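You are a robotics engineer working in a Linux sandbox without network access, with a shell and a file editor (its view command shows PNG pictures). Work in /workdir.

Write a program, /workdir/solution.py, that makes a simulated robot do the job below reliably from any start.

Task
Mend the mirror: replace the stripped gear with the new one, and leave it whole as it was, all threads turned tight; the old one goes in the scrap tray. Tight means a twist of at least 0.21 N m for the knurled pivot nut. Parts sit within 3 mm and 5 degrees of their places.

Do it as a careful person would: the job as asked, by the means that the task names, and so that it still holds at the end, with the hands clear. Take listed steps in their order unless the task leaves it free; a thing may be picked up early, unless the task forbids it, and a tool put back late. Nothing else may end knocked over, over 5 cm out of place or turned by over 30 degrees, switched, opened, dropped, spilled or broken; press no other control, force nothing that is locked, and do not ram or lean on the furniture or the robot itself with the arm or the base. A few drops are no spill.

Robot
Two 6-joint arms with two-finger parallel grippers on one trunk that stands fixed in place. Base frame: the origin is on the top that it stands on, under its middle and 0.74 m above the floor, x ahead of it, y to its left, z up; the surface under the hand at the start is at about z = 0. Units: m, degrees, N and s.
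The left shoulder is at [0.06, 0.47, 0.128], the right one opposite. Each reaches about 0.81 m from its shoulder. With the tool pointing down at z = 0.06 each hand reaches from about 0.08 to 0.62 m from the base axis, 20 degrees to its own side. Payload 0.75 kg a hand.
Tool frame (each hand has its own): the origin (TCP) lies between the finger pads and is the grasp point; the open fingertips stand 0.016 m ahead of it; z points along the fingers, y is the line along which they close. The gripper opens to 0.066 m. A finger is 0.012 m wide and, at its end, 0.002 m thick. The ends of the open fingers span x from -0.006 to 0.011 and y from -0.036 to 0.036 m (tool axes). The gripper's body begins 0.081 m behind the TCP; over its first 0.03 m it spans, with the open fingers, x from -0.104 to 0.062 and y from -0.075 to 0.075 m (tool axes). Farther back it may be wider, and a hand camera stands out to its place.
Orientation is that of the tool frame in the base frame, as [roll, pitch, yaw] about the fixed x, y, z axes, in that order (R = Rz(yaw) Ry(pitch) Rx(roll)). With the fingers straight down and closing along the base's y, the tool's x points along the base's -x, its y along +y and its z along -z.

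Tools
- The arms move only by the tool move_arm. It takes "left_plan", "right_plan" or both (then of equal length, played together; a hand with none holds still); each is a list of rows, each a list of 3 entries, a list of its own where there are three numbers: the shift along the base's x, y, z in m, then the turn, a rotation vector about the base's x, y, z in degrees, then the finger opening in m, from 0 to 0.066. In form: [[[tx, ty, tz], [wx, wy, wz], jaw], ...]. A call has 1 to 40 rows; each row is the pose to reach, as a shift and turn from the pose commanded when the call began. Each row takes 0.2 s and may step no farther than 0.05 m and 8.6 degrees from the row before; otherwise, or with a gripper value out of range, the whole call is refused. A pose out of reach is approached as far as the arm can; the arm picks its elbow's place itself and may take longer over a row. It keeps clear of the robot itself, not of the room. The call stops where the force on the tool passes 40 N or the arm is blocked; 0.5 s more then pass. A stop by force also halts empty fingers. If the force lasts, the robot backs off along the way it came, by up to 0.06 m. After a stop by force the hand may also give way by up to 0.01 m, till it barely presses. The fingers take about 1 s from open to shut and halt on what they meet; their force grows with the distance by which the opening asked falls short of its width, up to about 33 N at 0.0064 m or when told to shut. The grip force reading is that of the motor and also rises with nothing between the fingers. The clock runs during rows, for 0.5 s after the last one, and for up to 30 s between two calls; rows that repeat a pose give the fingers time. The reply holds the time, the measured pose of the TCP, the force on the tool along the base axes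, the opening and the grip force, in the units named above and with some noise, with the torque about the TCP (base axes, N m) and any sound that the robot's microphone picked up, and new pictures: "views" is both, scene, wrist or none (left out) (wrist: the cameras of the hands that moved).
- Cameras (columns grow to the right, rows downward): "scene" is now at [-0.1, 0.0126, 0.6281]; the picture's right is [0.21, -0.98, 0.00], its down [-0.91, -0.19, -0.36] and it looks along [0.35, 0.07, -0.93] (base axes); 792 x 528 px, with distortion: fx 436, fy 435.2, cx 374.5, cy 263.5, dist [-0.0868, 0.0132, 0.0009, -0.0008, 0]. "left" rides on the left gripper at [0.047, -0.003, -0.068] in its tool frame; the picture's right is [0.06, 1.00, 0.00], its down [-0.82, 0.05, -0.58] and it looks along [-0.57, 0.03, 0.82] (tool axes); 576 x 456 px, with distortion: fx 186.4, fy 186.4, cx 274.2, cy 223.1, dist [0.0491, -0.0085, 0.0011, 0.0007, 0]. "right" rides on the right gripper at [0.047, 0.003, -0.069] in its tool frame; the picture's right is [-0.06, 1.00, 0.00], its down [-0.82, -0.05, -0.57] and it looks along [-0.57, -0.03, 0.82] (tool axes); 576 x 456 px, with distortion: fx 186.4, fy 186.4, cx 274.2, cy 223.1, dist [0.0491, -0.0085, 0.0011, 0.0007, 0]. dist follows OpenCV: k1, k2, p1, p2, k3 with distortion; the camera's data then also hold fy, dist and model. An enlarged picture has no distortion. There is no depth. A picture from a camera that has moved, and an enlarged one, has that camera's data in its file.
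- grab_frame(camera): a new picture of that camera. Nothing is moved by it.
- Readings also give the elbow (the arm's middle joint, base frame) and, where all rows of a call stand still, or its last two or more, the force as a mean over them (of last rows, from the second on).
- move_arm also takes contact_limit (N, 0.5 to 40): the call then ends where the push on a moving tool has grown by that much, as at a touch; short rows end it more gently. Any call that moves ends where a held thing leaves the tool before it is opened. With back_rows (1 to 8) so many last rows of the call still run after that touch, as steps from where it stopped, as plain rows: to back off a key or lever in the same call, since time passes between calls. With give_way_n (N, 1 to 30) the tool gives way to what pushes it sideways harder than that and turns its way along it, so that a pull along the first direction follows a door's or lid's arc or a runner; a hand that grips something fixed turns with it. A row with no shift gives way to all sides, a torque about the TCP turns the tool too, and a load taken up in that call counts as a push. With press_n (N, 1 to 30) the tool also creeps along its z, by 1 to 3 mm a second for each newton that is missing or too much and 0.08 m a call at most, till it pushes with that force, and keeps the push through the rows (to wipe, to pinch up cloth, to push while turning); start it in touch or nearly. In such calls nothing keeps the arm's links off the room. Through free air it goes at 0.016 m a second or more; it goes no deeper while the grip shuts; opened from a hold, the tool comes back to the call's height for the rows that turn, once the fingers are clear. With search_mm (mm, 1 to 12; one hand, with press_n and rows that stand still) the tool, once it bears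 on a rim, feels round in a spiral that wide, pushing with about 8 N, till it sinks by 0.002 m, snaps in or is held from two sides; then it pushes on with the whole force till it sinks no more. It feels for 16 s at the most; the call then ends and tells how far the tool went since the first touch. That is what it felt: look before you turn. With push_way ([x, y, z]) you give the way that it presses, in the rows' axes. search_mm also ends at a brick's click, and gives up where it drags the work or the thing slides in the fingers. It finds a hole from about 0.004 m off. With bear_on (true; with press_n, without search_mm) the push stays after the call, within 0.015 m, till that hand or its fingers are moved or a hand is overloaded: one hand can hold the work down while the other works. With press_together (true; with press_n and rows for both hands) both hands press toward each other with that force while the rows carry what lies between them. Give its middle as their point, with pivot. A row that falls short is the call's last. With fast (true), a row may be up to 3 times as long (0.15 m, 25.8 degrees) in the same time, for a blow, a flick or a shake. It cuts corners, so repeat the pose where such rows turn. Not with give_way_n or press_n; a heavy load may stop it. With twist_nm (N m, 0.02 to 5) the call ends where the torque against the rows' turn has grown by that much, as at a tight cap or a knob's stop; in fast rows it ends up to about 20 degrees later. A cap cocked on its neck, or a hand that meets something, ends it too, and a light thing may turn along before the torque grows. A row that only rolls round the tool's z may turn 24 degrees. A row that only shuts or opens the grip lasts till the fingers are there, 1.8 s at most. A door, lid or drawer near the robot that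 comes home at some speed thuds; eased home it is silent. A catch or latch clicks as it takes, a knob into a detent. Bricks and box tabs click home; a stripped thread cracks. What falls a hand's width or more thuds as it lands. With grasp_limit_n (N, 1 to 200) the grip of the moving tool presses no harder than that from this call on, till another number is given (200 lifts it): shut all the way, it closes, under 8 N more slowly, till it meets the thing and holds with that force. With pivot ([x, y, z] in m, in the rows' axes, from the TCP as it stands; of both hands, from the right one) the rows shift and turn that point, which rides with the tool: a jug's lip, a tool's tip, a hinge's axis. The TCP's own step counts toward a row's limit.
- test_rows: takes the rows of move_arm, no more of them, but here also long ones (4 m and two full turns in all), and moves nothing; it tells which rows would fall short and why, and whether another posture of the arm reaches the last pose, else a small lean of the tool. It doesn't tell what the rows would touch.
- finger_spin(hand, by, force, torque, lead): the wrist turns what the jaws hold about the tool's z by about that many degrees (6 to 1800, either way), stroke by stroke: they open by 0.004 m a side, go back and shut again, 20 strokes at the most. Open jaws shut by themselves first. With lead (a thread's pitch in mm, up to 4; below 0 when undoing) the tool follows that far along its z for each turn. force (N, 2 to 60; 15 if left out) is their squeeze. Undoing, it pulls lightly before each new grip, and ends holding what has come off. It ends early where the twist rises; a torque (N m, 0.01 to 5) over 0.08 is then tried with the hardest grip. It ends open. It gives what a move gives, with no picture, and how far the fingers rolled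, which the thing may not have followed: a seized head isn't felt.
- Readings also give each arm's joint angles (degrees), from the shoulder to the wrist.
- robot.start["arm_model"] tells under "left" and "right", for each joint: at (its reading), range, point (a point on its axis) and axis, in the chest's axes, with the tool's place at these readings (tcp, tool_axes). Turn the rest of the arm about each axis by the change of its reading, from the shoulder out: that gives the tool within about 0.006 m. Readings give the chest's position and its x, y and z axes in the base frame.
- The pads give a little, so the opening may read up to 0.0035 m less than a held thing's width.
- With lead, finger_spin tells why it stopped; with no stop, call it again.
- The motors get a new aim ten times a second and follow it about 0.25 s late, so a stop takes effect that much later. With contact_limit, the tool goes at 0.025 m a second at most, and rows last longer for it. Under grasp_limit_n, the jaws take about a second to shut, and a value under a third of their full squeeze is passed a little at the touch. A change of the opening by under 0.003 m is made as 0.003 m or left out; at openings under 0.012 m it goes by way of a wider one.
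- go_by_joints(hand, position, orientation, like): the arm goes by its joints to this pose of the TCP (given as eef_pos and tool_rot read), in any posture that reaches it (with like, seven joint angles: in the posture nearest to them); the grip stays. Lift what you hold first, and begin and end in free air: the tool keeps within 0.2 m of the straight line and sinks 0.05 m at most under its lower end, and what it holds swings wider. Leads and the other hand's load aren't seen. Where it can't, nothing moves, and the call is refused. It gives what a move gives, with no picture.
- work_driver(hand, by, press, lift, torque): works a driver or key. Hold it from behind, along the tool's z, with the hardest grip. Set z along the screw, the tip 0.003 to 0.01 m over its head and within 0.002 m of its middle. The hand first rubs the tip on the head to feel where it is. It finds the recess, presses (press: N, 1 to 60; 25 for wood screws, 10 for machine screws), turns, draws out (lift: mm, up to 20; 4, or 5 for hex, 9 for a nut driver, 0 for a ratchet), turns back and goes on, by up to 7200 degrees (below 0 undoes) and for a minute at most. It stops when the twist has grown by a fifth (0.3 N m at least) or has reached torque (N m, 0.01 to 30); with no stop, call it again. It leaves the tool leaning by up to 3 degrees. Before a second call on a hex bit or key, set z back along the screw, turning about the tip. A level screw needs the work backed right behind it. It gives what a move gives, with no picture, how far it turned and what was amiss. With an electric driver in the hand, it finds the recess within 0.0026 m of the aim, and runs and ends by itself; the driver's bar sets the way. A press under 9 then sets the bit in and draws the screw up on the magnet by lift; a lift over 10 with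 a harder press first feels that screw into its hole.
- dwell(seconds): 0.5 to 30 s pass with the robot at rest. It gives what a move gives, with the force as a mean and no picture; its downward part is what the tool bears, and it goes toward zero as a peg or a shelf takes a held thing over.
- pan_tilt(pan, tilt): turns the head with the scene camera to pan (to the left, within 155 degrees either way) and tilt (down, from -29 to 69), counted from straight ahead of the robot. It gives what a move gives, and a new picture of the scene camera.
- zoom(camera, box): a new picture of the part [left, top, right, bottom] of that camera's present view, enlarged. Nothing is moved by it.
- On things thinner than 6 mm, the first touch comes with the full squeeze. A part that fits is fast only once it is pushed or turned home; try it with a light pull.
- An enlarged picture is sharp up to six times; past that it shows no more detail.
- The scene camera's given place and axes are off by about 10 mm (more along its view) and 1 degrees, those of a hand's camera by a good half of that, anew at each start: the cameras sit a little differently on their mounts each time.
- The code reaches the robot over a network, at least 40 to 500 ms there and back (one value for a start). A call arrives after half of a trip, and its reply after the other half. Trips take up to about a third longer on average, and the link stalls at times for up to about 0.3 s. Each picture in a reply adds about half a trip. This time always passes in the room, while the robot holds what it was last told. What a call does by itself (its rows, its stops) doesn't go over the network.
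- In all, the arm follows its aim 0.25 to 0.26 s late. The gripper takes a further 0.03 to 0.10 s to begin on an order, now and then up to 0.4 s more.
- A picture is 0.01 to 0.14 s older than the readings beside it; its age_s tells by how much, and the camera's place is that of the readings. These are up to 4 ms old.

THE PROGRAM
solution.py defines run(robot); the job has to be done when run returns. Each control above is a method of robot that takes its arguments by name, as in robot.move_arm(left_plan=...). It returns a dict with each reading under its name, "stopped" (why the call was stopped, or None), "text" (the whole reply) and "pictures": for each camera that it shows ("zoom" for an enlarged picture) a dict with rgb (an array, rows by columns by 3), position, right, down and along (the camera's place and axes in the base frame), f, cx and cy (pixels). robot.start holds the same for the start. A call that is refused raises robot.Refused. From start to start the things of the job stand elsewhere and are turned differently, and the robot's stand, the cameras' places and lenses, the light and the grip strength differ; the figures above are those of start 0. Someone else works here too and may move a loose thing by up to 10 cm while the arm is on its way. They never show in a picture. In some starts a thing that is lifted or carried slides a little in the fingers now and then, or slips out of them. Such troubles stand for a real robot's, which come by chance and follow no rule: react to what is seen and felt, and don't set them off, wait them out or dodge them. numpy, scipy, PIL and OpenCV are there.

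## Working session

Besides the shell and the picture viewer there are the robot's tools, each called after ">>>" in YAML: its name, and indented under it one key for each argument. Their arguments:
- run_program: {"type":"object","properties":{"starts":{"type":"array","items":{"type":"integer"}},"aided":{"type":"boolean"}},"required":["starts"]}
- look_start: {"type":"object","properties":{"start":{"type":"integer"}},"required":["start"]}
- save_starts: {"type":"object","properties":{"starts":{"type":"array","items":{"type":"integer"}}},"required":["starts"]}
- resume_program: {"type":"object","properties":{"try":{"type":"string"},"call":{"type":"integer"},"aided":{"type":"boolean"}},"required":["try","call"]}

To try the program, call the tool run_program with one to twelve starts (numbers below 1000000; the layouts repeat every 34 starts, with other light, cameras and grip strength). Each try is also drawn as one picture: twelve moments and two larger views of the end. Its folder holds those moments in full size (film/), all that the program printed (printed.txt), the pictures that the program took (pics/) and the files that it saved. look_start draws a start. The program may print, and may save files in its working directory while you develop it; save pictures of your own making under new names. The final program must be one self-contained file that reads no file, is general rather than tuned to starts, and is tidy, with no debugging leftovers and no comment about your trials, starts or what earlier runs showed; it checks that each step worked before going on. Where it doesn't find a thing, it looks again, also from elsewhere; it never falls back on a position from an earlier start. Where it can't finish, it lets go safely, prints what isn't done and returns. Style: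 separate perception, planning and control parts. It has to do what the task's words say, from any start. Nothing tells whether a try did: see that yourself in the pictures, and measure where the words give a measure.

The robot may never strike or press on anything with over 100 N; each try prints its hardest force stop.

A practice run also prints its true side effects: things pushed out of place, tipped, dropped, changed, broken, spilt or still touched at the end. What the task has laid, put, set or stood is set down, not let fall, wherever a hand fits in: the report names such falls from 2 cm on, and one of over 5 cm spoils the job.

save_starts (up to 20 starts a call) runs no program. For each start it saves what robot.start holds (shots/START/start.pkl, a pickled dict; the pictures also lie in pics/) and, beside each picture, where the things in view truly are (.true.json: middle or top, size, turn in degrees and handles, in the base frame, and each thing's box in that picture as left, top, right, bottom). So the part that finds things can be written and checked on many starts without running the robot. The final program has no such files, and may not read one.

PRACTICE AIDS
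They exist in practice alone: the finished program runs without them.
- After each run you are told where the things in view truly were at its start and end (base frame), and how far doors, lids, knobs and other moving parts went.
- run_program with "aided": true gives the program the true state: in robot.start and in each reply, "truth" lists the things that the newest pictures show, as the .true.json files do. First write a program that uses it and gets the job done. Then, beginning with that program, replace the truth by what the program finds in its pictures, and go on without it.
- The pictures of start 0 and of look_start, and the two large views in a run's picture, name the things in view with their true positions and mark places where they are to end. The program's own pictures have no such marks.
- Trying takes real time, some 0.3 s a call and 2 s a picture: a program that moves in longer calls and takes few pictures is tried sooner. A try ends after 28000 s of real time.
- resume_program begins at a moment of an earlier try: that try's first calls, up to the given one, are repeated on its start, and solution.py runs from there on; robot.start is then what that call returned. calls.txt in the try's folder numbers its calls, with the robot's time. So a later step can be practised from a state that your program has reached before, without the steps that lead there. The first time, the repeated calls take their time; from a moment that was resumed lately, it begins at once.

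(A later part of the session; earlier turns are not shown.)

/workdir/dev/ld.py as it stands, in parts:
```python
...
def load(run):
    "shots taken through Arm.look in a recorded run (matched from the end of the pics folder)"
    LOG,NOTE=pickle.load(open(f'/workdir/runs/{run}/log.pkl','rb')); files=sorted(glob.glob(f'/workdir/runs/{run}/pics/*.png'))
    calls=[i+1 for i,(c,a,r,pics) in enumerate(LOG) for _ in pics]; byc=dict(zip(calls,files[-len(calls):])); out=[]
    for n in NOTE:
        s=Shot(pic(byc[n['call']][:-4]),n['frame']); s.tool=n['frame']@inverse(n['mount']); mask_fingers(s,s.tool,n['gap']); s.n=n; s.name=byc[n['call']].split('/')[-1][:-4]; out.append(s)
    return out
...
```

```bash
cd /workdir && cat src/c2_models.py src/d1_paths.py src/d2_plans.py
```

```text
# ---- The mirror and its parts --------------------------------------------------------

def part_outline(part, eye, teeth=True):
    """The edges of a part that an eye at this place in its frame sees."""
    if part is COVER:
        return box_outline(part.body, eye, 0.002)
    core = Solid.drum(0.0, 0.0, part.radius - 0.0004, 0.0, part.height - 0.0008)
    edges = []
    for radius, depth in part.rims:
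        rim = circle(radius, part.height - depth, 48)
        if depth > 0.0 and part is not SPRING:
            facing = unit(rim[:, :2]) @ unit(eye[:2]) * (1 if radius > 0.012 else -1)
            rim = rim[facing > -0.3]
        edges.append(rim)
    if part.teeth and not teeth:
        edges.append(circle(part.radius - 0.001, part.height, 48))
    elif part.teeth:
        pitch = 2 * np.pi / part.teeth
        tooth = ((0.0177, -0.36), (0.020, -0.14), (0.020, 0.14), (0.0177, 0.36))
        corners = [about_z((index + share) * pitch) @ [radius, 0, part.height]
                   for index in range(part.teeth) for radius, share in tooth]
        return np.vstack(edges + [polygon(corners, 0.002)])
    edges.append(unhidden(circle(part.radius, 0.0005, 64), eye, [core]))
    if np.hypot(*eye[:2]) > 1.2 * part.radius:
        for side in (-1, 1):
            angle = np.arctan2(eye[1], eye[0]) + side * np.arccos(part.radius / np.hypot(*eye[:2]))
            foot = about_z(angle) @ [part.radius, 0, 0]
            edges.append(segment(foot, foot + part.height * UP, round(part.height / 0.002)))
    return np.vstack(edges)


def mirror_outline(eye, mounted):
    """The edges of the mirror's plate and drive that an eye sees, with these parts on it."""
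    corners = np.array([about_z(angle) @ [0, 0.0058, 0] for angle in np.arange(6) * 60 * DEG])
    edges = [box_outline(PLATE, eye, 0.005), box_outline(BRACKET, eye, 0.005, creases=True)]
    edges += [polygon(bolt + corners, 0.002, 1) for bolt in BOLTS]
    solids = [*MIRROR_BODY, *(part.body.moved(part.mounted) for part in mounted if part is not COVER)]
    if COVER in mounted:
        cover = COVER.body.moved(COVER.mounted)
        outline = box_outline(cover, eye, 0.003)
        edges.append(outline[outline[:, 2] > 0.075])
        solids.append(Solid(cover.frame, cover.half - 0.002))
    else:
        deck = rectangle(-0.031, 0.060, 0.0291, 0.0594, 0.004)
        edges += [deck[deck[:, 0] < 0.059],
                  rectangle(-0.0247, 0.0535, 0.0246, 0.0668, 0.004),
                  rectangle(-0.0217, 0.0519, 0.0218, 0.0668, 0.004),
                  circle(POST_RADIUS, POST_TOP, 24)]
    return unhidden(np.vstack(edges), eye, solids)


def fit_part(shots, part, start, spread, reaches, expected=None):
    """Refine a part's pose; the teeth of a gear are tried in several positions."""
    views = [(shot, lambda eye: part_outline(part, eye)) for shot in shots]
    expected = start if expected is None else expected
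    phases = np.arange(4) * np.pi / 2 / part.teeth if part.teeth else [0.0]
    fits = [fit_outline(views, start @ upright([0, 0, 0], phase), spread, reaches,
                        expected @ upright([0, 0, 0], phase)) for phase in phases]
    return max(fits, key=lambda fit: fit.support)


def find_part(shot, part, guess, within, spread):
    """The best fit of a part within some distance of a guess, sideways and in height."""
    pixel = length(shot.eye - guess[:3, 3]) / shot.focal[0]
    step = max(within[0] / 40, 2 * pixel)
    across = np.arange(-within[0], within[0] + step / 2, step)
    shifts = grid(across, across, np.linspace(-within[1], within[1], 3))
    starts = best_shifts(shot, lambda eye: part_outline(part, eye, teeth=False), guess, shifts, 3,
                         blur=max(2.0, 0.8 * step / pixel))
    fits = [fit_part([shot], part, start, spread, (8, 6, 4, 3, 2, 2), guess) for _, start in starts]
    return max(fits, key=lambda fit: fit.support)


def fit_mirror(shots, start, mounted):
    views = [(shot, lambda eye: mirror_outline(eye, mounted)) for shot in shots]
    return fit_outline(views, start, [0.03] * 3 + [0.015] * 3, (10, 7, 5, 3, 2, 2))


def find_mirror(shot, guess, mounted, within):
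    """The best fit of the mirror within some distance of a guess."""
    across = np.arange(-within, within + 0.001, 0.002)
    shifts, slopes, starts = grid(across, across, [-0.4 * within, 0.0, 0.4 * within]), shot.slopes(2.5), []
    for yaw in np.array([-4, 0, 4]) * DEG:
        starts += best_shifts(shot, lambda eye: mirror_outline(eye, mounted), guess @ upright([0, 0, 0], yaw),
                              shifts, 2, 2.5, slopes)
    return max((fit_mirror([shot], start, mounted) for _, start in starts), key=lambda fit: fit.support)

# ======================================================================================
# Planning
# ======================================================================================

def straight_path(chain, start, goal):
    """Joint angles along the straight way from one tool pose to another."""
    step = difference(goal, start)
    count = 2 + int(length(step[3:]) / 0.01 + length(step[:3]) / (5 * DEG))
    return np.array([chain.joints(nudged(start, share * step)) for share in np.linspace(0, 1, count)])


def swing_path(chain, start, goal):
    """Joint angles from one tool pose to another, swinging round the shoulder at a steady height."""
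    def polar(tool):
        joints = chain.joints(tool)
        out = tool[:3, 3] - chain.shoulder
        bearing = np.arctan2(out[1], out[0])
        roll = bearing - joints[0] + joints[5]
        lean = turn_vector(about_z(-bearing) @ tool[:3, :3] @ about_z(-roll) @ about_y(-np.pi))
        return np.r_[bearing, np.hypot(*out[:2]), tool[2, 3], roll, lean]

    def tool_at(bearing, radius, height, roll, *lean):
        position = chain.shoulder * [1, 1, 0] + about_z(bearing) @ [radius, 0, height]
        return pose(position, about_z(bearing) @ turn(lean) @ about_y(np.pi) @ about_z(roll))

    first, last = polar(start), polar(goal)
    count = 2 + int(max(abs(last - first) / [3 * DEG, 0.015, 0.015, 10 * DEG, 0.1, 0.1, 0.1]))
    return np.array([chain.joints(tool_at(*between)) for between in np.linspace(first, last, count)])


def paced(chain, path, pace):
    """Joint angles row by row along a path, within the steps allowed, easing in and out."""
    tools = [chain.tool(joints) for joints in path]
    steps = np.array([difference(after, before) for before, after in zip(tools, tools[1:])])
    rolls_only = np.ptp(path[:, :5], axis=0).max() < 1e-6
    effort = np.maximum(np.linalg.norm(steps[:, 3:], axis=1) / pace,
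                        np.linalg.norm(steps[:, :3], axis=1) / ((22 if rolls_only else 6.5) * DEG))
    effort = np.r_[0, np.cumsum(effort + 1e-9)]
    ease = [0.3, 0.65] if effort[-1] > 2 and pace > 0.01 else []
    speeds = np.array(ease + [1.0] * int(np.ceil(effort[-1] - 2 * sum(ease))) + ease[::-1])
    marks = np.r_[0, np.cumsum(speeds)] / speeds.sum() * effort[-1]
    return np.stack([np.interp(marks, effort, angles) for angles in path.T], 1)


def zoom_box(shot, points):
    """The part of a view that holds the points, in the view's own proportions."""
    pixels = np.clip(shot.project(points), 0, shot.size)
    low, high = pixels.min(0), pixels.max(0)
    size = shot.size * np.clip(((high - low) / shot.size).max(), 0.2, 0.9)
    corner = np.clip((low + high - size) / 2, 0, shot.size - size)
    return [int(value) for value in np.r_[corner, corner + size]]



class Bench:
    """What is known of the bench: the mirror, the tray, other things, and where the parts are."""

    def __init__(self):
        self.mirror = None
        self.tray = None
        self.clutter = []
        self.bare_spots = np.zeros((0, 2))
        self.mounted = [OLD_GEAR, RING, SPRING, NUT, COVER]
        self.lying = {}

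    def obstacles(self, besides=None):
        solids = [*ROBOT_BODY, *self.clutter]
        solids += [solid.moved(self.mirror) for solid in MIRROR_BODY]
        solids += [part.body.moved(self.mirror @ part.mounted) for part in self.mounted if part is not besides]
        solids += [part.body.moved(frame) for part, frame in self.lying.items() if part is not besides]
        if self.tray is not None:
            solids += [wall.moved(self.tray) for wall in TRAY_WALLS]
        return solids


AMPLE_ROOM = 0.03


def clearances(chain, postures, shape, solids):
    """Room round the arm, and round the shape at its tool, in each posture; -1 where it is out of range."""
    elbows, wrists, tools = map(np.array, zip(*map(chain.links, postures)))
    hand = shape @ tools[:, :3, :3].transpose(0, 2, 1) + tools[:, None, :3, 3]
    share = np.linspace(0, 1, 8)[:, None]
    arm = np.concatenate([elbows[:, None] + share * (wrists - elbows)[:, None],
                          wrists[:, None] + share[::3] * 0.08 * tools[:, None, :3, 2]], 1)
    room = np.full(len(postures), AMPLE_ROOM)
    for solid in solids:
        room = np.minimum(room, solid.distance(arm).min(1) - ARM_RADIUS)
        near = solid.distance(tools[:, :3, 3]) < 0.22
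        if near.any():
            room[near] = np.minimum(room[near], solid.distance(hand[near]).min(1))
    return np.where([chain.allows(joints) for joints in postures], room, -1.0)


def lifted(chain, tool, height, reach=1.0):
    """The tool raised to a height, and drawn in toward the shoulder as far as the arm needs."""
    tool = raised(tool, max(0.0, height - tool[2, 3]))
    wrist = tool[:3, 3] - chain.HAND * tool[:3, 2] - chain.shoulder
    out = np.hypot(*wrist[:2])
    most = min(reach, np.sqrt(max(0.01, 0.595**2 - wrist[2] ** 2)))
    return shifted(tool, wrist * [1, 1, 0] * min(0.0, most / out - 1))


def route(chain, start, goal, shape, solids):
    """The lowest way from one tool pose to another that keeps well clear of things."""
    best = (-np.inf, None)
    for height in (0.07, 0.13, 0.19, 0.25, 0.32, 0.38):
        for reach in (1.0, 0.33):
            first, last = lifted(chain, start, height, reach), lifted(chain, goal, height, reach)
            path = np.vstack([straight_path(chain, start, first), swing_path(chain, first, last),
                              straight_path(chain, last, goal)])
            room = clearances(chain, path, shape, solids)
            way = np.array([chain.tool(joints)[:3, 3] for joints in path])
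            wanted = np.minimum(*(room[end] + 0.2 * np.linalg.norm(way - way[end], axis=1) for end in (0, -1)))
            spare = (room - np.minimum(wanted, 0.025)).min()
            if spare > -0.003:
                return path
            if room.min() > min(0.004, room[0] - 0.001, room[-1] - 0.001) and spare > best[0]:
                best = (spare, path)
    if best[1] is None:
        raise Trouble("there is no clear way for the arm")
    return best[1]


def tool_on(part, heading, lean=0.0):
    """The tool's pose, in a part's frame, when it grips the part."""
    pinch = 0.004
    axes = about_z(heading) @ about_y(lean) @ np.diag([1.0, -1.0, -1.0])
    off_axis = 0.0 if part is NUT else 0.002
    return pose([0, 0, part.grip_height + pinch], axes) @ pose([-off_axis, 0, pinch - TIP_AHEAD])


@dataclass
class Choice:
    """A tool pose with the room that the arm has in it and on the way down to it."""
    tool: np.ndarray
    room: float
    merit: float


LEAST_ROOM = 0.004
UPRIGHT_ONLY = (0.0,)
ANY_LEAN = np.array([0, -15, 15, -30, 30]) * DEG
HEADINGS = np.arange(-180, 180, 15) * DEG


def best_tool(chain, tools, shape, solids):
    """Of several poses for the same purpose, the one that is roomiest and least awkward."""
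    tools = np.array(tools)
    postures = np.array([chain.joints(tool) for tool in tools])
    room = clearances(chain, postures, shape, solids)
    for rise in (0.03, 0.06, 0.10, 0.15):
        open_ = np.flatnonzero(room > 0)
        if len(open_):
            above = [chain.joints(lifted(chain, tools[k], tools[k, 2, 3] + rise)) for k in open_]
            room[open_] = np.minimum(room[open_], clearances(chain, above, shape, solids))
    stretched = np.maximum(0.0, 50 * DEG - postures[:, 2])
    leans = np.array([tilt_of(tool) for tool in tools])
    merits = room - 0.02 * leans - 0.0015 * postures[:, 5] ** 2 - 0.015 * stretched - (room < LEAST_ROOM)
    best = int(merits.argmax())
    return Choice(tools[best], room[best], merits[best])


def plan_grasp(chain, part, frame, solids, leans=UPRIGHT_ONLY):
    """How to take a part that stands at this pose. The cover is taken the way it will be put back."""
    headings = [np.pi] if part is COVER else HEADINGS
    tools = [frame @ tool_on(part, heading, lean) for heading in headings for lean in leans]
    return best_tool(chain, tools, hand_points(part.opening), solids)


def loaded_shape(part, grip, gap):
    return np.vstack([hand_points(gap), place(grip, part.points)])


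def plan_release(chain, part, grip, position, solids, gap):
    """How to stand a part, held at this pose in the tool's frame, at a position."""
    tools = [upright(position, heading) @ inverse(grip) for heading in HEADINGS]
    return best_tool(chain, tools, loaded_shape(part, grip, gap), solids)


def plan_parking(bench, chain, part, grip, taker=None, taker_leans=UPRIGHT_ONLY):
    """Where to stand a held part on the table, so that the arm or another one can take it again."""
    solids = bench.obstacles()
    spots = np.c_[bench.bare_spots, np.zeros(len(bench.bare_spots))]
    apart = np.min([solid.distance(spots + 0.01 * UP) for solid in solids], 0) - part.body.half[0]
    for other in bench.lying.values():
        apart = np.minimum(apart, np.linalg.norm(spots - other[:3, 3], axis=1) - 0.05)
    reaches = [np.linalg.norm((spots - arm.shoulder)[:, :2], axis=1) for arm in (chain, taker or chain)]
    costs = (np.linalg.norm(spots - bench.mirror[:3, 3], axis=1) + 6 * np.maximum(0, 0.045 - apart)
             + sum(np.maximum(0, reach - 0.3) + 2 * np.maximum(0, reach - 0.52) for reach in reaches))
    usable = np.flatnonzero((apart > 0.012) & (np.maximum(*reaches) < 0.68))
    best = None
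    for index in usable[np.argsort(costs[usable])][:120:2]:
        choice = plan_release(chain, part, grip, spots[index], solids, part.opening)
        if taker is not None and choice.room > LEAST_ROOM:
            taken = plan_grasp(taker, part, choice.tool @ grip, solids, taker_leans)
            choice = Choice(choice.tool, min(choice.room, taken.room), min(choice.merit, taken.merit))
        if best is None or choice.merit > best.merit + 0.002:
            best = choice
        if best.merit > 0.022:
            break
    if best is None or best.room < LEAST_ROOM:
        raise Trouble(f"there is no room on the table for the {part.name}")
    return best.tool


def plan_strokes(chain, tool, solids):
    """The widest range of roll angles, up to a good half turn, that the hand can sweep at a pose."""
    rolls = np.arange(-160, 161, 10) * DEG
    postures = np.tile(chain.joints(tool), (len(rolls), 1))
    postures[:, 5] = rolls
    free = clearances(chain, postures, hand_points(WIDE_OPEN), solids) > 0.012
    low = high = int(abs(rolls - chain.joints(tool)[5]).argmin())
    for _ in range(len(rolls)):
        low -= int(high - low < 22 and low > 0 and free[low - 1])
        high += int(high - low < 22 and high < len(rolls) - 1 and free[high + 1])
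    if high - low < 3:
        raise Trouble("there is no room to turn the nut")
    return rolls[low], rolls[high]
```

```bash
cd /workdir && cat src/e1_arm.py src/e2_hand.py
```

```text
# ======================================================================================
# Control
# ======================================================================================

class Link:
    """The robot's controls, and the newest readings that came back from them."""

    def __init__(self, robot):
        self.robot = robot
        self.readings = dict(robot.start)

    def call(self, control, **arguments):
        try:
            reply = getattr(self.robot, control)(**arguments)
        except self.robot.Refused as refusal:
            raise Trouble(f"{control} was refused: {refusal}") from refusal
        self.readings.update(reply)
        return reply


class Arm:
    """One arm with its gripper and camera. Poses and joint angles here are the true ones.

    The motors read each joint off by an offset, which pictures of the mirror reveal. Each
    joint also rests off its aim by a sag, and trails it by its friction while it moves.
    """

    FRICTION = np.array([0.15, 0.60, 0.38, 0.16, 0.18, 0.13]) * DEG
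    STILL = np.array([0.03, 0.05, 0.04, 0.06, 0.05, 0.15]) * DEG
    MOST_ROWS = 40

    def __init__(self, link, name):
        self.link, self.name = link, name
        self.chain = Kinematics(1 if name == "left" else -1)
        self.aim, self.anchored = self.read_pose, False
        self.jaw = WIDE_OPEN
        self.offsets = np.zeros(6)
        self.sag = np.zeros(6)
        self.lens = Shot(link.call("grab_frame", camera=name)["pictures"][name])
        self.given_mount = inverse(self.read_pose) @ self.lens.frame
        self.mount = self.given_mount

    # ---- Readings

    def reading(self, what):
        return np.array(self.link.readings[f"{self.name}_{what}"], float)

    @property
    def read_pose(self):
        axes = Rotation.from_euler("xyz", self.reading("tool_rot"), degrees=True).as_matrix()
        return pose(self.reading("eef_pos"), axes)

    @property
    def joints(self):
        return self.chain.joints(self.read_pose) + self.offsets

    @property
    def pose(self):
        return self.chain.tool(self.joints)

    @property
    def gap(self):
        return float(self.reading("finger_gap"))

    @property
    def push(self):
        """The upward force on the tool; the joints' friction adds a few newtons to it."""
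        return float(self.reading("contact_force")[2])

    # ---- Pictures

    def look(self, points=None):
        """A shot from the hand's camera: the whole view, or enlarged around some points."""
        if points is None:
            picture = self.link.call("grab_frame", camera=self.name)["pictures"][self.name]
        else:
            self.lens.frame = self.pose @ self.mount
            picture = self.link.call("zoom", camera=self.name, box=zoom_box(self.lens, points))["pictures"]["zoom"]
        read = self.chain.joints(Shot.given_frame(picture) @ inverse(self.given_mount))
        tool = self.chain.tool(read + self.offsets)
        shot = Shot(picture, tool @ self.mount)
        mask_fingers(shot, tool, self.gap)
        return shot

    def calibrate_camera(self):
        """Find how the camera sits on the hand from what it sees of the fingers."""
        shots, gaps = [], []
        for gap in (WIDE_OPEN, 0.028):
            if gap < WIDE_OPEN:
                self.set_jaw(gap)
            shot = self.look(place(self.pose, grid([-0.022, 0.016], [-0.04, 0.04], [-0.005, TIP_AHEAD])))
            shot.frame, shot.free[:] = self.given_mount, True
            shots.append(shot)
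            gaps.append(self.gap)
        self.jaw = WIDE_OPEN
        fit = find_fingers(shots, gaps)
        if fit.support > 0.7:
            self.mount = inverse(fit.frame) @ self.given_mount
        return fit.support > 0.7

    # ---- Motion

    def send(self, aims, **options):
        """Play aims given as read poses; returns why the robot stopped, if it did."""
        for first in range(0, len(aims), self.MOST_ROWS):
            batch = aims[first:first + self.MOST_ROWS]
            steps = [difference(aim, self.aim) for aim in batch]
            rows = [[step[3:].tolist(), (step[:3] / DEG).tolist(), self.jaw] for step in steps]
            stopped = self.link.call("move_arm", **{f"{self.name}_plan": rows}, **options)["stopped"]
            self.aim = self.read_pose if stopped else batch[-1]
            if stopped:
                self.anchored = False
                return stopped
        return None

    def aim_for(self, joints, moving=0):
        reach = np.hypot(*(self.chain.links(joints)[1] - self.chain.shoulder)[:2])
        weight = np.array([0, -2.1 * reach, -0.45, 0, 0, 0]) * DEG
        return self.chain.tool(joints - self.offsets + weight + self.sag + moving * self.FRICTION)

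    def anchor(self):
        """Command the present pose outright, since rows count from a command that is not read back."""
        aim = self.aim_for(self.joints)
        self.link.call("go_by_joints", hand=self.name, position=aim[:3, 3].tolist(),
                       orientation=Rotation.from_matrix(aim[:3, :3]).as_euler("xyz", degrees=True).tolist(),
                       like=self.reading("joint angles").tolist())
        self.aim, self.anchored = aim, True

    def follow(self, path, pace=0.035, free=True, **options):
        """Move along a path of joint angles, at most pace metres a row.

        In free air, what the joints then miss corrects their sag. Against something it is the push.
        """
        rows = paced(self.chain, path, pace)
        aims, moving, turned_at = [], np.zeros(6), rows[0].copy()
        for joints in rows[1:]:
            gone = abs(joints - turned_at) > self.STILL
            moving = np.where(gone, np.sign(joints - turned_at), moving)
            turned_at = np.where(gone, joints, turned_at)
            aims.append(self.aim_for(joints, moving))
        if free:
            aims += [aims[-1], self.aim_for(rows[-1])]
        stopped = self.send(aims, **options)
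        if free and not stopped:
            self.sag += np.clip(0.5 * (rows[-1] - self.joints) * abs(moving), -0.3 * DEG, 0.3 * DEG)
        return stopped

    def line_to(self, goal, pace=0.02, **options):
        return self.follow(straight_path(self.chain, self.pose, goal), pace, **options)

    def settle(self, goal, within=0.0006, tries=5):
        """Correct the pose until it is this near the goal sideways, and nearly so in height."""
        for _ in range(tries):
            miss = difference(goal, self.pose)
            if length(miss[3:5]) < within and abs(miss[5]) < 2 * within and length(miss[:3]) < 12 * within:
                return True
            if self.line_to(goal):
                break
        return False

    def set_jaw(self, opening, **options):
        self.jaw = float(np.clip(opening, 0.0, WIDE_OPEN))
        return self.send([self.aim], **options)


class Slipped(Trouble):
    """The fingers do not hold the part that they should."""


class Hand(Arm):
    """An arm at work on the bench. grip is the pose of its load in the tool's frame."""

    GRIP_FORCE = 25

    def __init__(self, link, name, bench):
        super().__init__(link, name)
        self.bench = bench
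        self.load, self.grip = None, None

    # ---- Moving

    def send(self, aims, **options):
        stopped = super().send(aims, **options)
        if self.load is not None and not self.spans(self.load):
            raise Slipped(f"the {self.load.name} is not in the fingers")
        return stopped

    def travel(self, goal):
        if not self.anchored:
            self.anchor()
        shape = hand_points(self.jaw) if self.load is None else loaded_shape(self.load, self.grip, self.gap)
        path = route(self.chain, self.pose, goal, shape, self.bench.obstacles())
        stopped = self.follow(path)
        if stopped:
            raise Trouble(f"the {self.name} arm was stopped: {stopped}")

    def rest(self):
        self.travel(hanging(self.chain.shoulder + [0.2, 0.0, 0.14], np.pi))

    def rise(self, height, pace=0.012):
        self.line_to(lifted(self.chain, self.pose, self.pose[2, 3] + height), pace)

    def lower_to(self, goal, beyond=0.0, pace=0.006):
        """Go down toward a pose, aiming some way beyond it; returns how far above it the tool ends."""
        self.line_to(raised(goal, -beyond), pace, free=False)
        return self.pose[2, 3] - goal[2, 3]

    def lower_until_resting(self, goal, unsure=0.012):
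        """Go down in short steps until the load bears on something near the goal."""
        for beyond in np.arange(-0.003, unsure + 0.006, 0.0025):
            height = self.lower_to(goal, beyond)
            if self.push > 9.0 or (self.push > 5.0 and height + beyond > 0.003) or height + beyond > 0.006:
                return height
        raise Trouble(f"the {self.load.name} found nothing to rest on")

    def relax(self):
        """Stop pushing."""
        self.send([self.aim_for(self.joints)])

    def roll_to(self, roll, step=22 * DEG, **options):
        """Turn about the tool's own axis to this angle of the last joint."""
        angle = roll - self.offsets[5] - self.chain.joints(self.aim)[5]
        shares = np.linspace(0, 1, 2 + int(abs(angle) / step))[1:]
        return self.send([self.aim @ upright([0, 0, 0], share * angle) for share in shares], **options)

    # ---- Holding

    def spans(self, part):
        return -0.0055 < self.gap - 2 * part.radius < 0.0012

    def close_on(self, part, frame, force=GRIP_FORCE):
        """Shut the fingers on a part that stands at this pose."""
        self.set_jaw(0.0, grasp_limit_n=force)
        if not self.spans(part):
            self.set_jaw(part.opening)
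            raise Trouble(f"the fingers missed the {part.name}")
        self.load, self.grip = part, inverse(self.pose) @ frame
        self.grip[1, 3] = 0.0

    def let_go(self, opening=None):
        """Open the fingers; returns the pose at which the load stays."""
        part, frame = self.load, self.pose @ self.grip
        self.load = None
        self.set_jaw(opening or part.opening)
        return frame

    # ---- Seeing

    def see(self, frame, half_width, height):
        """An enlarged shot of the space over a pose."""
        return self.look(place(frame, grid([-half_width, half_width], [-half_width, half_width], [0, height])))

    def see_load(self):
        """Measure how the load sits in the fingers."""
        part = self.load
        shot = self.look(place(self.pose @ self.grip, 1.2 * part.points)).within(self.pose)
        fit = fit_part([shot], part, self.grip, [0.012, 0.03, 0.05, 0.003, 0.0005, 0.003], (12, 8, 6, 4, 3, 2))
        note("load", part.name, fit, self.grip)
        if fit.support > 0.55:
            self.grip = fit.frame
        return fit.support > 0.55

    def level_by(self, seen):
        """Work out the joints' offsets from the mirror as just seen, which truly stands level."""
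        read, in_tool = self.joints - self.offsets, inverse(self.pose) @ seen
        doubt = np.array([0.1 * DEG, 0.1 * DEG, 1.2 * DEG, 0.01, 0.01, 0.0005])

        def misses(offsets):
            frame = self.chain.tool(read + offsets) @ in_tool
            return np.r_[difference(frame, self.bench.mirror) / doubt, offsets / (1.2 * DEG)]

        self.offsets = least_squares(misses, self.offsets).x
        return self.pose @ in_tool
```

```bash
cd /workdir && cat src/f_job.py; echo ------; cat dev/rec.py dev/ld.py dev/x3.py dev/x5.py dev/show.py dev/state.py dev/t_top.py
```

```text
# ======================================================================================
# The job
# ======================================================================================

THREAD_PITCH = 0.00175
NUT_FREE = 0.127


class Repair:
    """The steps of the repair. fitter is the arm that works at the post."""

    def __init__(self, robot):
        self.link, self.bench = Link(robot), Bench()
        self.hands = [Hand(self.link, name, self.bench) for name in ("left", "right")]
        self.fitter = None

    # ---- Finding the post

    def over_post(self, height, aside=0.0):
        return self.bench.mirror @ hanging([aside, 0, height], np.pi)

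    def shot_of_mirror(self):
        hand = self.fitter
        shot = hand.look(place(self.bench.mirror, grid([-0.10, 0.10], [-0.065, 0.065], [0.01, 0.09])))
        if hand.load is not None:
            shot.mask_out(place(hand.pose @ hand.grip, hand.load.points))
        return shot

    def find_post(self):
        hand, bench = self.fitter, self.bench
        hand.travel(lifted(hand.chain, self.over_post(0.0), 0.28))
        shot = hand.look(place(bench.mirror, grid([-0.135, 0.12], [-0.08, 0.08], [0.0, 0.11])))
        fit = find_mirror(shot, bench.mirror, bench.mounted, 0.05)
        note("find post", "", fit, bench.mirror)
        if fit.support < 0.55:
            raise Trouble("the hand's camera does not find the mirror")
        bench.mirror = hand.level_by(fit.frame)

    def sight_post(self, close=True):
        """Refine the mirror's pose from where the hand is."""
        hand, bench = self.fitter, self.bench
        shots = [self.shot_of_mirror()]
        if close:
            shots.append(hand.see(raised(bench.mirror, 0.07), 0.028, 0.062))
            if hand.load is not None:
                shots[1].mask_out(place(hand.pose @ hand.grip, hand.load.points))
        fit = fit_mirror(shots, bench.mirror, bench.mounted)
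        note("sight post", "", fit, bench.mirror)
        if fit.support < 0.5:
            raise Trouble("the hand's camera has lost the mirror")
        bench.mirror = fit.frame
        return shots

    # ---- Taking parts off

    def grip_mounted(self, part):
        hand, bench = self.fitter, self.bench
        hand.jaw = part.opening
        hand.travel(self.over_post(0.21 if part is COVER else 0.18))
        shots = self.sight_post(part is not COVER)
        bench.mirror = hand.level_by(bench.mirror)
        frame = bench.mirror @ part.mounted
        note("mounted", part.name, fit_part(shots[-1:], part, frame, [0.01] * 3 + [0.002] * 3, (8, 5, 3, 2)), frame)
        tool = frame @ tool_on(part, np.pi)
        hand.line_to(raised(tool, part.height - part.grip_height + 0.006), 0.015)
        hand.line_to(tool, 0.01)
        hand.settle(tool, 0.0008, 2)
        return frame

    def lift_off(self, part):
        hand = self.fitter
        bottom = (hand.pose @ hand.grip)[2, 3]
        hand.rise((0.10 if part is COVER else 0.0) + POST_TOP + 0.012 - max(bottom, 0.14 if part is COVER else 0), 0.008)
        self.bench.mounted.remove(part)

    def take_off(self, part):
        hand = self.fitter
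        frame = self.grip_mounted(part)
        if part is NUT:
            self.unscrew()
        else:
            hand.close_on(part, frame)
        hand.see_load()
        hand.rise(POST_TOP + 0.014 - (hand.pose @ hand.grip)[2, 3], 0.008)
        self.bench.mounted.remove(part)
        hand.see_load()

    def nut_at(self, height, roll=None):
        """The nut's pose at a height on the post, and the tool's pose for it at its present roll."""
        frame = self.bench.mirror @ pose([0, 0, height])
        return frame, frame @ tool_on(NUT, heading_of(inverse(frame) @ self.fitter.pose))

    def comes_up(self):
        """Whether the held nut follows a light pull."""
        hand = self.fitter
        start = hand.pose
        hand.line_to(raised(start, 0.006), 0.003, free=False)
        risen = hand.pose[2, 3] - start[2, 3]
        note("pull", risen)
        if risen < 0.0035:
            hand.relax()
        return risen >= 0.0035

    def unscrew(self):
        hand = self.fitter
        low, high = plan_strokes(hand.chain, hand.pose, self.bench.obstacles(NUT))
        turns, height = 0.0, NUT.seat
        while turns < 12:
            hand.roll_to(high)
            frame, tool = self.nut_at(height)
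            hand.settle(tool, 0.0008, 2)
            hand.close_on(NUT, frame, 200 if turns == 0 else hand.GRIP_FORCE)
            hand.roll_to(low)
            turns += (high - low) / (2 * np.pi)
            height = min(NUT_FREE, NUT.seat + turns * THREAD_PITCH)
            hand.grip = inverse(hand.pose) @ self.nut_at(height)[0]
            note("stroke", turns, hand.reading("ft_torque"), hand.pose[:3, 3] - tool[:3, 3])
            if turns > 4.5 and self.comes_up():
                return
            hand.let_go(0.042)
        raise Trouble("the nut does not come off")

    # ---- Parts on the table

    def set_down(self, hand, tool):
        part = hand.load
        hand.travel(raised(tool, 0.02))
        hand.settle(raised(tool, 0.012), 0.002, 1)
        note("rest", hand.lower_until_resting(tool))
        hand.relax()
        self.bench.lying[part] = hand.let_go()
        hand.rise(part.height + 0.015)

    def park(self, hand, taker=None, leans=UPRIGHT_ONLY):
        self.set_down(hand, plan_parking(self.bench, hand.chain, hand.load, hand.grip, taker and taker.chain, leans))

    def pick_up(self, hand, part, leans=UPRIGHT_ONLY):
        bench = self.bench
        hand.jaw = part.opening
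        tool = plan_grasp(hand.chain, part, bench.lying[part], bench.obstacles(part), leans).tool
        hand.travel(lifted(hand.chain, tool, tool[2, 3] + 0.09))
        shot = hand.see(bench.lying[part], part.body.half[0] + 0.03, part.height)
        fit = find_part(shot, part, bench.lying[part], (0.025, 0.008), [0.02, 0.02, 0.1, 0.02, 0.02, 0.008])
        note("find", part.name, fit, bench.lying[part])
        if fit.support < 0.55:
            raise Trouble(f"the {part.name} is not where it was")
        tool = shifted(tool, fit.frame[:3, 3] - bench.lying[part][:3, 3])
        bench.lying[part] = upright(fit.frame[:3, 3], heading_of(fit.frame))
        if part is COVER:
            tool = bench.lying[part] @ tool_on(part, np.pi)
        hand.line_to(raised(tool, part.height - part.grip_height + 0.012))
        shot = hand.see(bench.lying[part], part.body.half[0] + 0.005, part.height)
        fit = fit_part([shot], part, bench.lying[part], [0.02, 0.02, 0.1, 0.004, 0.004, 0.004], (12, 8, 6, 4, 3, 2))
        note("near", part.name, fit, bench.lying[part])
        if fit.support < 0.55:
            raise Trouble(f"the {part.name} is not where it was")
        tool = shifted(tool, fit.frame[:3, 3] - bench.lying[part][:3, 3])
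        frame = upright(fit.frame[:3, 3], heading_of(fit.frame))
        hand.line_to(tool, 0.008)
        hand.settle(tool, 0.0008, 2)
        hand.close_on(part, frame)
        del bench.lying[part]
        hand.rise(0.025)
        hand.see_load()

    # ---- Putting parts on

    def tool_for(self, height):
        """The tool's pose that puts its load on the post's axis at a height."""
        hand = self.fitter
        if hand.load is COVER:
            return self.bench.mirror @ raised(COVER.mounted, height - COVER.seat) @ inverse(hand.grip)
        heading = np.pi - heading_of(inverse(hand.grip))
        return self.bench.mirror @ upright([0, 0, height], heading) @ inverse(hand.grip)

    def bring_over_post(self):
        hand = self.fitter
        hand.travel(shifted(self.tool_for(POST_TOP + 0.014), 0.03 * self.bench.mirror[:3, 0]))
        hand.see_load()
        self.sight_post()
        hand.line_to(self.tool_for(POST_TOP + 0.010), 0.012)
        hand.settle(self.tool_for(POST_TOP + 0.004), 0.0005, 4)
        note("over", difference(hand.pose, self.tool_for(POST_TOP + 0.004)))

    def put_on(self, part):
        hand = self.fitter
        self.bring_over_post()
        for height in (POST_TOP - 0.006, SHANK_TOP - 0.006, part.seat - 0.004):
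            note("down", height, hand.lower_to(self.tool_for(height)), difference(hand.pose, self.tool_for(height)))
        hand.relax()
        hand.let_go()
        self.bench.mounted.append(part)
        hand.line_to(self.over_post(0.18), 0.015)
        shots = self.sight_post()
        frame = self.bench.mirror @ part.mounted
        note("mounted", part.name, fit_part(shots[-1:], part, frame, [0.01] * 3 + [0.002] * 3, (8, 5, 3, 2)), frame)
------


# ---------------- dev recording ----------------
import pickle as _pk, base64 as _b64
np.set_printoptions(precision=4, suppress=True, linewidth=200)
LOG = []; NOTE = []; STATES = {}; TAG = ['']; BASE = [0]
_call = Link.call
def _logged(self, control, **a):
    r = _call(self, control, **a)
    LOG.append((control, a, {k: v for k, v in r.items() if k not in ('pictures', 'text')}, list(r.get('pictures', {}) or {})))
    if r.get('stopped'): print('   [%d] stop: %s' % (len(LOG) + BASE[0], str(r['stopped'])[:150]))
    if r.get('sound'): print('   [%d] sound: %s' % (len(LOG) + BASE[0], r['sound']))
    return r
Link.call = _logged
_look = Arm.look
def _looked(self, *a, **k):
    s = _look(self, *a, **k); s.call = len(LOG)
    NOTE.append(dict(call=len(LOG), arm=self.name, frame=s.frame.copy(), mount=self.mount.copy(), given=self.given_mount.copy(), gap=self.gap, offsets=self.offsets.copy(), tag=TAG[0], truth=self.link.readings.get('truth'),
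        load=self.load and self.load.name, grip=None if self.load is None else self.grip.copy(), mirror=self.bench.mirror, mounted=[p.name for p in self.bench.mounted], lying={p.name: f for p, f in self.bench.lying.items()}))
    return s
Arm.look = _looked
def dump(): _pk.dump((LOG, NOTE), open('log.pkl', 'wb')); _pk.dump(STATES, open('states.pkl', 'wb'))
def fmt(d): return '%s deg %s mm' % (np.degrees(d[:3]).round(1), (d[3:] * 1e3).round(1))
def truth(link, name):
    for r in [link.robot.start] + [l[2] for l in LOG][::-1][:0]:
        pass
    for r in [l[2] for l in LOG][::-1] + [link.robot.start]:
        for t in r.get('truth') or []:
            if t['name'].endswith(name): return t
def note(*a):
    out = []; a = list(a)
    while a:
        x = a.pop(0)
        if isinstance(x, Fit): out.append('%.2f/%d' % (x.support, x.seen)); out.append(fmt(difference(x.frame, a.pop(0))) if a else '')
        elif isinstance(x, np.ndarray) and x.shape == (6,): out.append(fmt(x))
        elif isinstance(x, float): out.append('%.4f' % x)
        else: out.append(str(x))
    print('[%d]' % (len(LOG) + BASE[0]), *out)
_PARTS = {p.name: p for p in (OLD_GEAR, NEW_GEAR, RING, SPRING, NUT, COVER)}
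def mark(job, tag):
    b = job.bench; TAG[0] = tag; print('==', tag, 'call', len(LOG) + BASE[0], 't', job.link.readings['clock'])
    STATES[len(LOG) + BASE[0]] = _pk.dumps(dict(fitter=job.fitter.name, mirror=b.mirror, tray=b.tray, clutter=[(s.frame, s.half, s.round, s.bevel) for s in b.clutter], spots=b.bare_spots.astype(np.float16),
        mounted=[p.name for p in b.mounted], lying={p.name: f for p, f in b.lying.items()},
        hands=[dict(aim=h.aim, jaw=h.jaw, offsets=h.offsets, sag=h.sag, mount=h.mount, grip=h.grip, load=h.load and h.load.name) for h in job.hands]))
def restore(job, call, text):
    d = _pk.loads(_b64.b64decode(text)); b = job.bench; BASE[0] = call
    b.mirror, b.tray, b.clutter, b.bare_spots = d['mirror'], d['tray'], [Solid(*s) for s in d['clutter']], d['spots'].astype(float)
    b.mounted = [_PARTS[n] for n in d['mounted']]; b.lying = {_PARTS[n]: f for n, f in d['lying'].items()}
    for h, s in zip(job.hands, d['hands']):
        h.__dict__.update(s); h.load = s['load'] and _PARTS[s['load']]
        if h.name == d['fitter']: job.fitter = h
def stub_survey(job):
    b, link = job.bench, job.link; cov = truth(link, 'cover'); yaw = cov['yaw'] * DEG
    b.mirror = upright(np.r_[cov['centre'][:2], 0], yaw) @ pose([-.015, 0, 0])
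    t = truth(link, 'scrap'); b.tray = upright(np.r_[t['top'][:2], 0], t['yaw'] * DEG)
    t = truth(link, 'new gear'); b.lying[NEW_GEAR] = upright(np.r_[t['centre'][:2], 0])
    far = .30 if yaw < 0 else .27
    if yaw < 0: b.clutter.append(Solid.box([.40, -.15, 0], [.6, .3, .27]))
    b.bare_spots = grid(np.arange(-.04, far + .001, .02), np.arange(-.5, .51, .02))
    job.fitter = job.hands[0 if yaw < 0 else 1]
"""load src modules into one namespace + dev helpers"""
import glob,json,pickle,sys,time
for _f in sorted(glob.glob('/workdir/src/*.py')): exec(compile(open(_f).read(),_f,'exec'))
np.set_printoptions(precision=4,suppress=True,linewidth=180)
def pic(path):
    j=json.load(open(path+'.json')); j['rgb']=cv2.imread(path+'.png')[:,:,::-1].copy(); return j
def rpy(v): return Rotation.from_euler('xyz',v,degrees=True).as_matrix()
def canvas(shot,scale=1,gamma=.7):
    im=(255*(shot.rgb/255.)**gamma).astype(np.uint8); im[~shot.free]=im[~shot.free]//2+np.array([60,0,60],np.uint8)
    return cv2.resize(im,None,fx=scale,fy=scale,interpolation=cv2.INTER_CUBIC)
def dots(im,px,scale=1,col=(0,255,0),r=1):
    for p in px:
        if abs(p).max()<5000: cv2.circle(im,tuple(np.round(((p+.5)*scale-.5)*16).astype(int).tolist()),int(16*r),col,-1,cv2.LINE_AA,4)
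    return im
def sheet(ims,cols,path='/tmp/m.png',labels=None):
    h=max(i.shape[0] for i in ims); w=max(i.shape[1] for i in ims); rows=-(-len(ims)//cols); S=np.zeros((rows*h,cols*w,3),np.uint8)
    for k,i in enumerate(ims):
        if labels: cv2.putText(i,str(labels[k]),(4,14),cv2.FONT_HERSHEY_SIMPLEX,.45,(0,255,255),1,cv2.LINE_AA)
        S[k//cols*h:k//cols*h+i.shape[0],k%cols*w:k%cols*w+i.shape[1]]=i
    cv2.imwrite(path,S[:,:,::-1])
def fmt(d): return '%s deg %s mm'%(np.degrees(d[:3]).round(2),(d[3:]*1e3).round(1))
def load(run):
    "shots taken through Arm.look in a recorded run (matched from the end of the pics folder)"
    LOG,NOTE=pickle.load(open(f'/workdir/runs/{run}/log.pkl','rb')); files=sorted(glob.glob(f'/workdir/runs/{run}/pics/*.png'))
    calls=[i+1 for i,(c,a,r,pics) in enumerate(LOG) for _ in pics]; byc=dict(zip(calls,files[-len(calls):])); out=[]
    for n in NOTE:
        s=Shot(pic(byc[n['call']][:-4]),n['frame']); s.tool=n['frame']@inverse(n['mount']); mask_fingers(s,s.tool,n['gap']); s.n=n; s.name=byc[n['call']].split('/')[-1][:-4]; out.append(s)
    return out
def overlay(s,outline_of,frame,scale=1):
    O,px,n=visible_edges(s,outline_of,frame); im=canvas(s,scale)
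    if len(O):
        off,st=s.edges_near(px,n,O[:,6],2); ok=(st>.02)&(abs(off)<1.2); dots(im,px[ok],scale); dots(im,px[~ok],scale,(255,0,0))
    return im
PARTS={p.name:p for p in(OLD_GEAR,NEW_GEAR,RING,SPRING,NUT,COVER)}
def by_call(run,base=0): return {s.n['call']+base:s for s in load(run)}
def run(robot):
    job = Repair(robot)
    try:
        stub_survey(job); h = job.fitter; other = [x for x in job.hands if x is not h][0]
        print(h.calibrate_camera()); job.find_post(); print(np.degrees(h.offsets))
        for part in (COVER, NUT, SPRING, RING, OLD_GEAR):
            mark(job, 'off ' + part.name); job.take_off(part)
            job.park(h, *((other, ANY_LEAN) if part is OLD_GEAR else ())); print(job.bench.lying[part][:3, 3])
        for part in (NEW_GEAR, RING, SPRING):
            mark(job, 'pick ' + part.name); job.pick_up(h, part)
            mark(job, 'on ' + part.name); job.put_on(part)
        mark(job, 'pick nut'); job.pick_up(h, NUT); mark(job, 'on nut')
    finally:
        dump()
def tr(job):
    h = job.fitter; h.link.call('grab_frame', camera=h.name); t = truth(h.link, 'cover'); return t.get('centre'), t.get('foot_top_z'), t.get('yaw'), t.get('tilt')
def run(robot):
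    job = Repair(robot)
    try:
        restore(job, *RESUME); h = job.fitter; h.anchored = True; b = job.bench; b.mounted.append(NUT); h.jaw = WIDE_OPEN
        h.rise(.04); h.travel(job.over_post(.175, .016)); job.sight_post()
        seen = b.mirror; b.mirror = upright(np.r_[seen[:2, 3], 0], heading_of(seen)); b.mirror = h.level_by(seen); print(np.degrees(h.offsets))
        job.pick_up(h, COVER); h.travel(job.tool_for(.145)); h.see_load(); h.line_to(job.tool_for(.074), .012); mark(job, 'cover over')
        for du, dv, yaw in ((0, 0, 0), (1.5, 0, 0), (-1.5, 0, 0), (0, 1.5, 0), (0, -1.5, 0), (0, 0, 2), (0, 0, -2), (3, 0, 0), (-3, 0, 0), (0, 3, 0), (0, -3, 0), (0, 0, 0)):
            G = lambda z: nudged(job.tool_for(z), np.r_[0, 0, yaw * DEG, b.mirror[:3, :3] @ [du * 1e-3, dv * 1e-3, 0]])
            h.line_to(G(.071)); h.settle(G(.071), .0005, 3); out = [fmt(difference(h.pose, job.tool_for(.071)))]
            for z in (.066, .063, .060):
                out.append('%.1f/%.0fN' % (1e3 * (z + h.lower_to(G(z))), h.push))
            print((du, dv, yaw), *out, fmt(difference(h.pose, job.tool_for(.0622))), tr(job)); h.relax(); h.line_to(raised(h.pose, .011), .006)
        h.see_load()
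    finally:
        dump()
from ld import *
run=sys.argv[1]; LOG,NOTE=pickle.load(open(f'/workdir/runs/{run}/log.pkl','rb')); base=int(sys.argv[2]); rng=[tuple(map(int,a.split('-'))) for a in sys.argv[3:]]
aim={}; 
for i,(c,a,r,p) in enumerate(LOG):
    n=i+1+base
    if c!='move_arm' and c not in('finger_spin','dwell'): continue
    h='left' if 'left_plan' in a or a.get('hand')=='left' else 'right'
    if any(lo<=n<=hi for lo,hi in rng):
        rows=a.get(h+'_plan',[[[0]*3,[0]*3,0]]); last=rows[-1]
        print(n,'t%.1f'%r['clock'],len(rows),'d',(np.array(last[0])*1e3).round(1),np.round(last[1],1),'p',(np.array(r[h+'_eef_pos'])*1e3).round(1),'F',r[h+'_contact_force'],'T',r[h+'_ft_torque'][2],'g',r[h+'_finger_gap'],r[h+'_gripper_force'],'roll',r[h+'_joint angles'][-1],{k:v for k,v in a.items() if 'plan' not in k} or '',(r['stopped'] or '')[:40])
import sys,pickle,base64
run,call=sys.argv[1],int(sys.argv[2]); S=pickle.load(open(f'/workdir/runs/{run}/states.pkl','rb'))
open('/workdir/dev/st.py','w').write('RESUME = (%d, %r)\n'%(call,base64.b64encode(S[call]).decode()))
from ld import *
S=by_call('016_start0'); ims=[]
def top_outline(part,eye):
    O=part_outline(part,eye); return O[O[:,2]>part.height-.002]
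for a,b in((27,28),(138,139),(160,161),(177,178),(204,205),(217,218),(243,244),(268,269)):
    V=[S[a],S[b]]; n=V[0].n; m=[PARTS[x] for x in n['mounted']]; f=fit_mirror(V,n['mirror'],m); out=[]
    for part in(NEW_GEAR,RING,SPRING,NUT):
        G=f.frame@part.mounted; oo=lambda e:unhidden(top_outline(part,e),e,[s.moved(inverse(part.mounted)) for s in(SHANK,THREAD)])
        g=max((fit_outline([(V[1],oo)],G@upright([0,0,0],ph),[.005,.005,.1,.001,.001,.002],(8,5,3,2,2)) for ph in(np.arange(4)*np.pi/48 if part.teeth else[0])),key=lambda g:g.support)
        out.append('%s %.2f %s'%(part.name[-4:],g.support,((g.frame-G)[:3,3]*1e3).round(1)))
        if m and part.seat==m[-1].seat: ims.append(overlay(V[1],oo,g.frame))
    print([p.name[-4:] for p in m][-1:],' | '.join(out))
sheet(ims,4)
print(set(k for l in pickle.load(open('../runs/020_start0/log.pkl','rb'))[0] for k in l[2] if not k.startswith(('left','right'))))
```

```bash
cd /workdir && ls shots/0 shots/0/pics && cat shots/0/pics/*scene*.true.json | head -c 3000; echo; cat dev/mont.py; python3 dev/mont.py /tmp/m.png 4 480 $(for i in 0 1 2 3 4 5 6 7 8 9 10 11 12 13 14 15 16 17 18 19; do ls shots/$i/pics/*scene.png; done); ls runs; python3 - <<'E'
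import pickle
L=pickle.load(open('/workdir/runs/020_start0/log.pkl','rb'))[0]
print(set(k for l in L for k in l[2]))
L=pickle.load(open('/workdir/runs/016_start0/log.pkl','rb'))[0]
print(set(k for l in L for k in l[2]))
E
```

```text
shots/0:
pics
start.pkl

shots/0/pics:
000_left.json
000_left.png
000_left.true.json
000_right.json
000_right.png
000_right.true.json
000_scene.json
000_scene.png
000_scene.true.json
{"time_s": 0.0, "things": [{"name": "new gear", "centre": [0.078, 0.246, 0.008], "size": [0.04, 0.04, 0.015], "yaw": -74.0, "tilt": 0, "foot_top_z": [0.0, 0.015], "box": [228, 257, 257, 286]}, {"name": "drive cover", "centre": [0.135, 0.085, 0.101], "size": [0.086, 0.056, 0.077], "yaw": -90.0, "tilt": 0, "foot_top_z": [0.062, 0.14], "box": [313, 193, 391, 265]}, {"name": "scrap", "top": [0.227, -0.158, 0.004], "size": [0.124, 0.094], "yaw": -59.0}, {"name": "paint tin", "centre": [0.645, 0.62, 0.03], "size": [0.08, 0.08, 0.06], "yaw": -84.0, "tilt": 0, "foot_top_z": [0.0, 0.06], "box": [130, -31, 183, 6]}, {"name": "parts box", "centre": [0.635, -0.43, 0.035], "size": [0.16, 0.11, 0.07], "yaw": -85.0, "tilt": 0, "foot_top_z": [0.0, 0.07], "box": [630, 19, 746, 103]}]}
import sys
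from PIL import Image, ImageDraw
# usage: mont.py out cols width files...
out,cols,w=sys.argv[1],int(sys.argv[2]),int(sys.argv[3]); fs=sys.argv[4:]
ims=[Image.open(f).convert('RGB') for f in fs]
ims=[im.resize((w,int(im.height*w/im.width)),Image.LANCZOS) for im in ims]
h=max(im.height for im in ims); rows=(len(ims)+cols-1)//cols
W=Image.new('RGB',(w*cols,h*rows))
for i,im in enumerate(ims):
    ImageDraw.Draw(im).text((3,3),'/'.join(fs[i].split('/')[-3:]).replace('/pics',''),fill=(0,255,0))
    W.paste(im,((i%cols)*w,(i//cols)*h))
W.save(out)
002_start0
003_start0
004_start0
005_start0
006_start0
007_start0
008_start0
009_start0
010_start0
011_start0
012_start0
012_start4
013_start0
013_start5
014_start0
015_start0
016_start0
017_start0
017_start4
018_start0
019_start0
020_start0
{'right_tool_rot', 'left_joint angles', 'right_eef_pos', 'left_contact_force', 'right_contact_force', 'stops so far', 'left_elbow', 'head pan, tilt', '3.59 times; it has an f, cx and cy of its own', 'right_mean force', 'right_gripper_force', 'left_tool_rot', 'left_finger_gap', '1.16 times; it has an f, cx and cy of its own', 'right_finger_gap', 'left_eef_pos', 'left_ft_torque', '1.98 times; it has an f, cx and cy of its own', 'taken', 'truth', 'left_mean force', 'right_ft_torque', 'stopped', "left joints allow a turn about the tool's z of", '1.71 times; it has an f, cx and cy of its own', 'right_elbow', 'chest position', 'clock', '1.89 times; it has an f, cx and cy of its own', 'right_joint angles', 'chest axes', 'left_gripper_force'}
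{'right_tool_rot', '2.68 times; it has an f, cx and cy of its own', 'stopped in row 1 (left hand)', '4.06 times; it has an f, cx and cy of its own', 'left_joint angles', '2.56 times; it has an f, cx and cy of its own', '3.75 times; it has an f, cx and cy of its own', 'right_eef_pos', 'left_contact_force', 'right_contact_force', '3.88 times; it has an f, cx and cy of its own', '4.35 times; it has an f, cx and cy of its own', '4.11 times; it has an f, cx and cy of its own', 'stops so far', '4.47 times; it has an f, cx and cy of its own', 'left_elbow', '4.69 times; it has an f, cx and cy of its own', '3.27 times; it has an f, cx and cy of its own', '3.95 times; it has an f, cx and cy of its own', 'head pan, tilt', 'right_mean force', '3.81 times; it has an f, cx and cy of its own', 'right_gripper_force', '1.29 times; it has an f, cx and cy of its own', 'heard', 'left_tool_rot', 'left_finger_gap', '4.61 times; it has an f, cx and cy of its own', '1.55 times; it has an f, cx and cy of its own', '4.09 times; it has an f, cx and cy of its own', '1.16 times; it has an f, cx and cy of its own', '1.83 times; it has an f, cx and cy of its own', '3.46 times; it has an f, cx and cy of its own', 'right_finger_gap', 'left_eef_pos', '2.60 times; it has an f, cx and cy of its own', 'left_ft_torque', '5.03 times; it has an f, cx and cy of its own', '4.49 times; it has an f, cx and cy of its own', '2.79 times; it has an f, cx and cy of its own', 'taken', '1.23 times; it has an f, cx and cy of its own', '1.99 times; it has an f, cx and cy of its own', '3.41 times; it has an f, cx and cy of its own', 'truth', '2.23 times; it has an f, cx and cy of its own', 'left_mean force', 'right_ft_torque', 'stopped', "left joints allow a turn about the tool's z of", '4.43 times; it has an f, cx and cy of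 its own', '4.14 times; it has an f, cx and cy of its own', '2.54 times; it has an f, cx and cy of its own', '1.86 times; it has an f, cx and cy of its own', 'right_elbow', '4.39 times; it has an f, cx and cy of its own', '2.07 times; it has an f, cx and cy of its own', '4.08 times; it has an f, cx and cy of its own', 'chest position', '4.17 times; it has an f, cx and cy of its own', 'clock', '1.88 times; it has an f, cx and cy of its own', 'right_joint angles', 'chest axes', '1.87 times; it has an f, cx and cy of its own', 'left_gripper_force', '4.56 times; it has an f, cx and cy of its own'}
```

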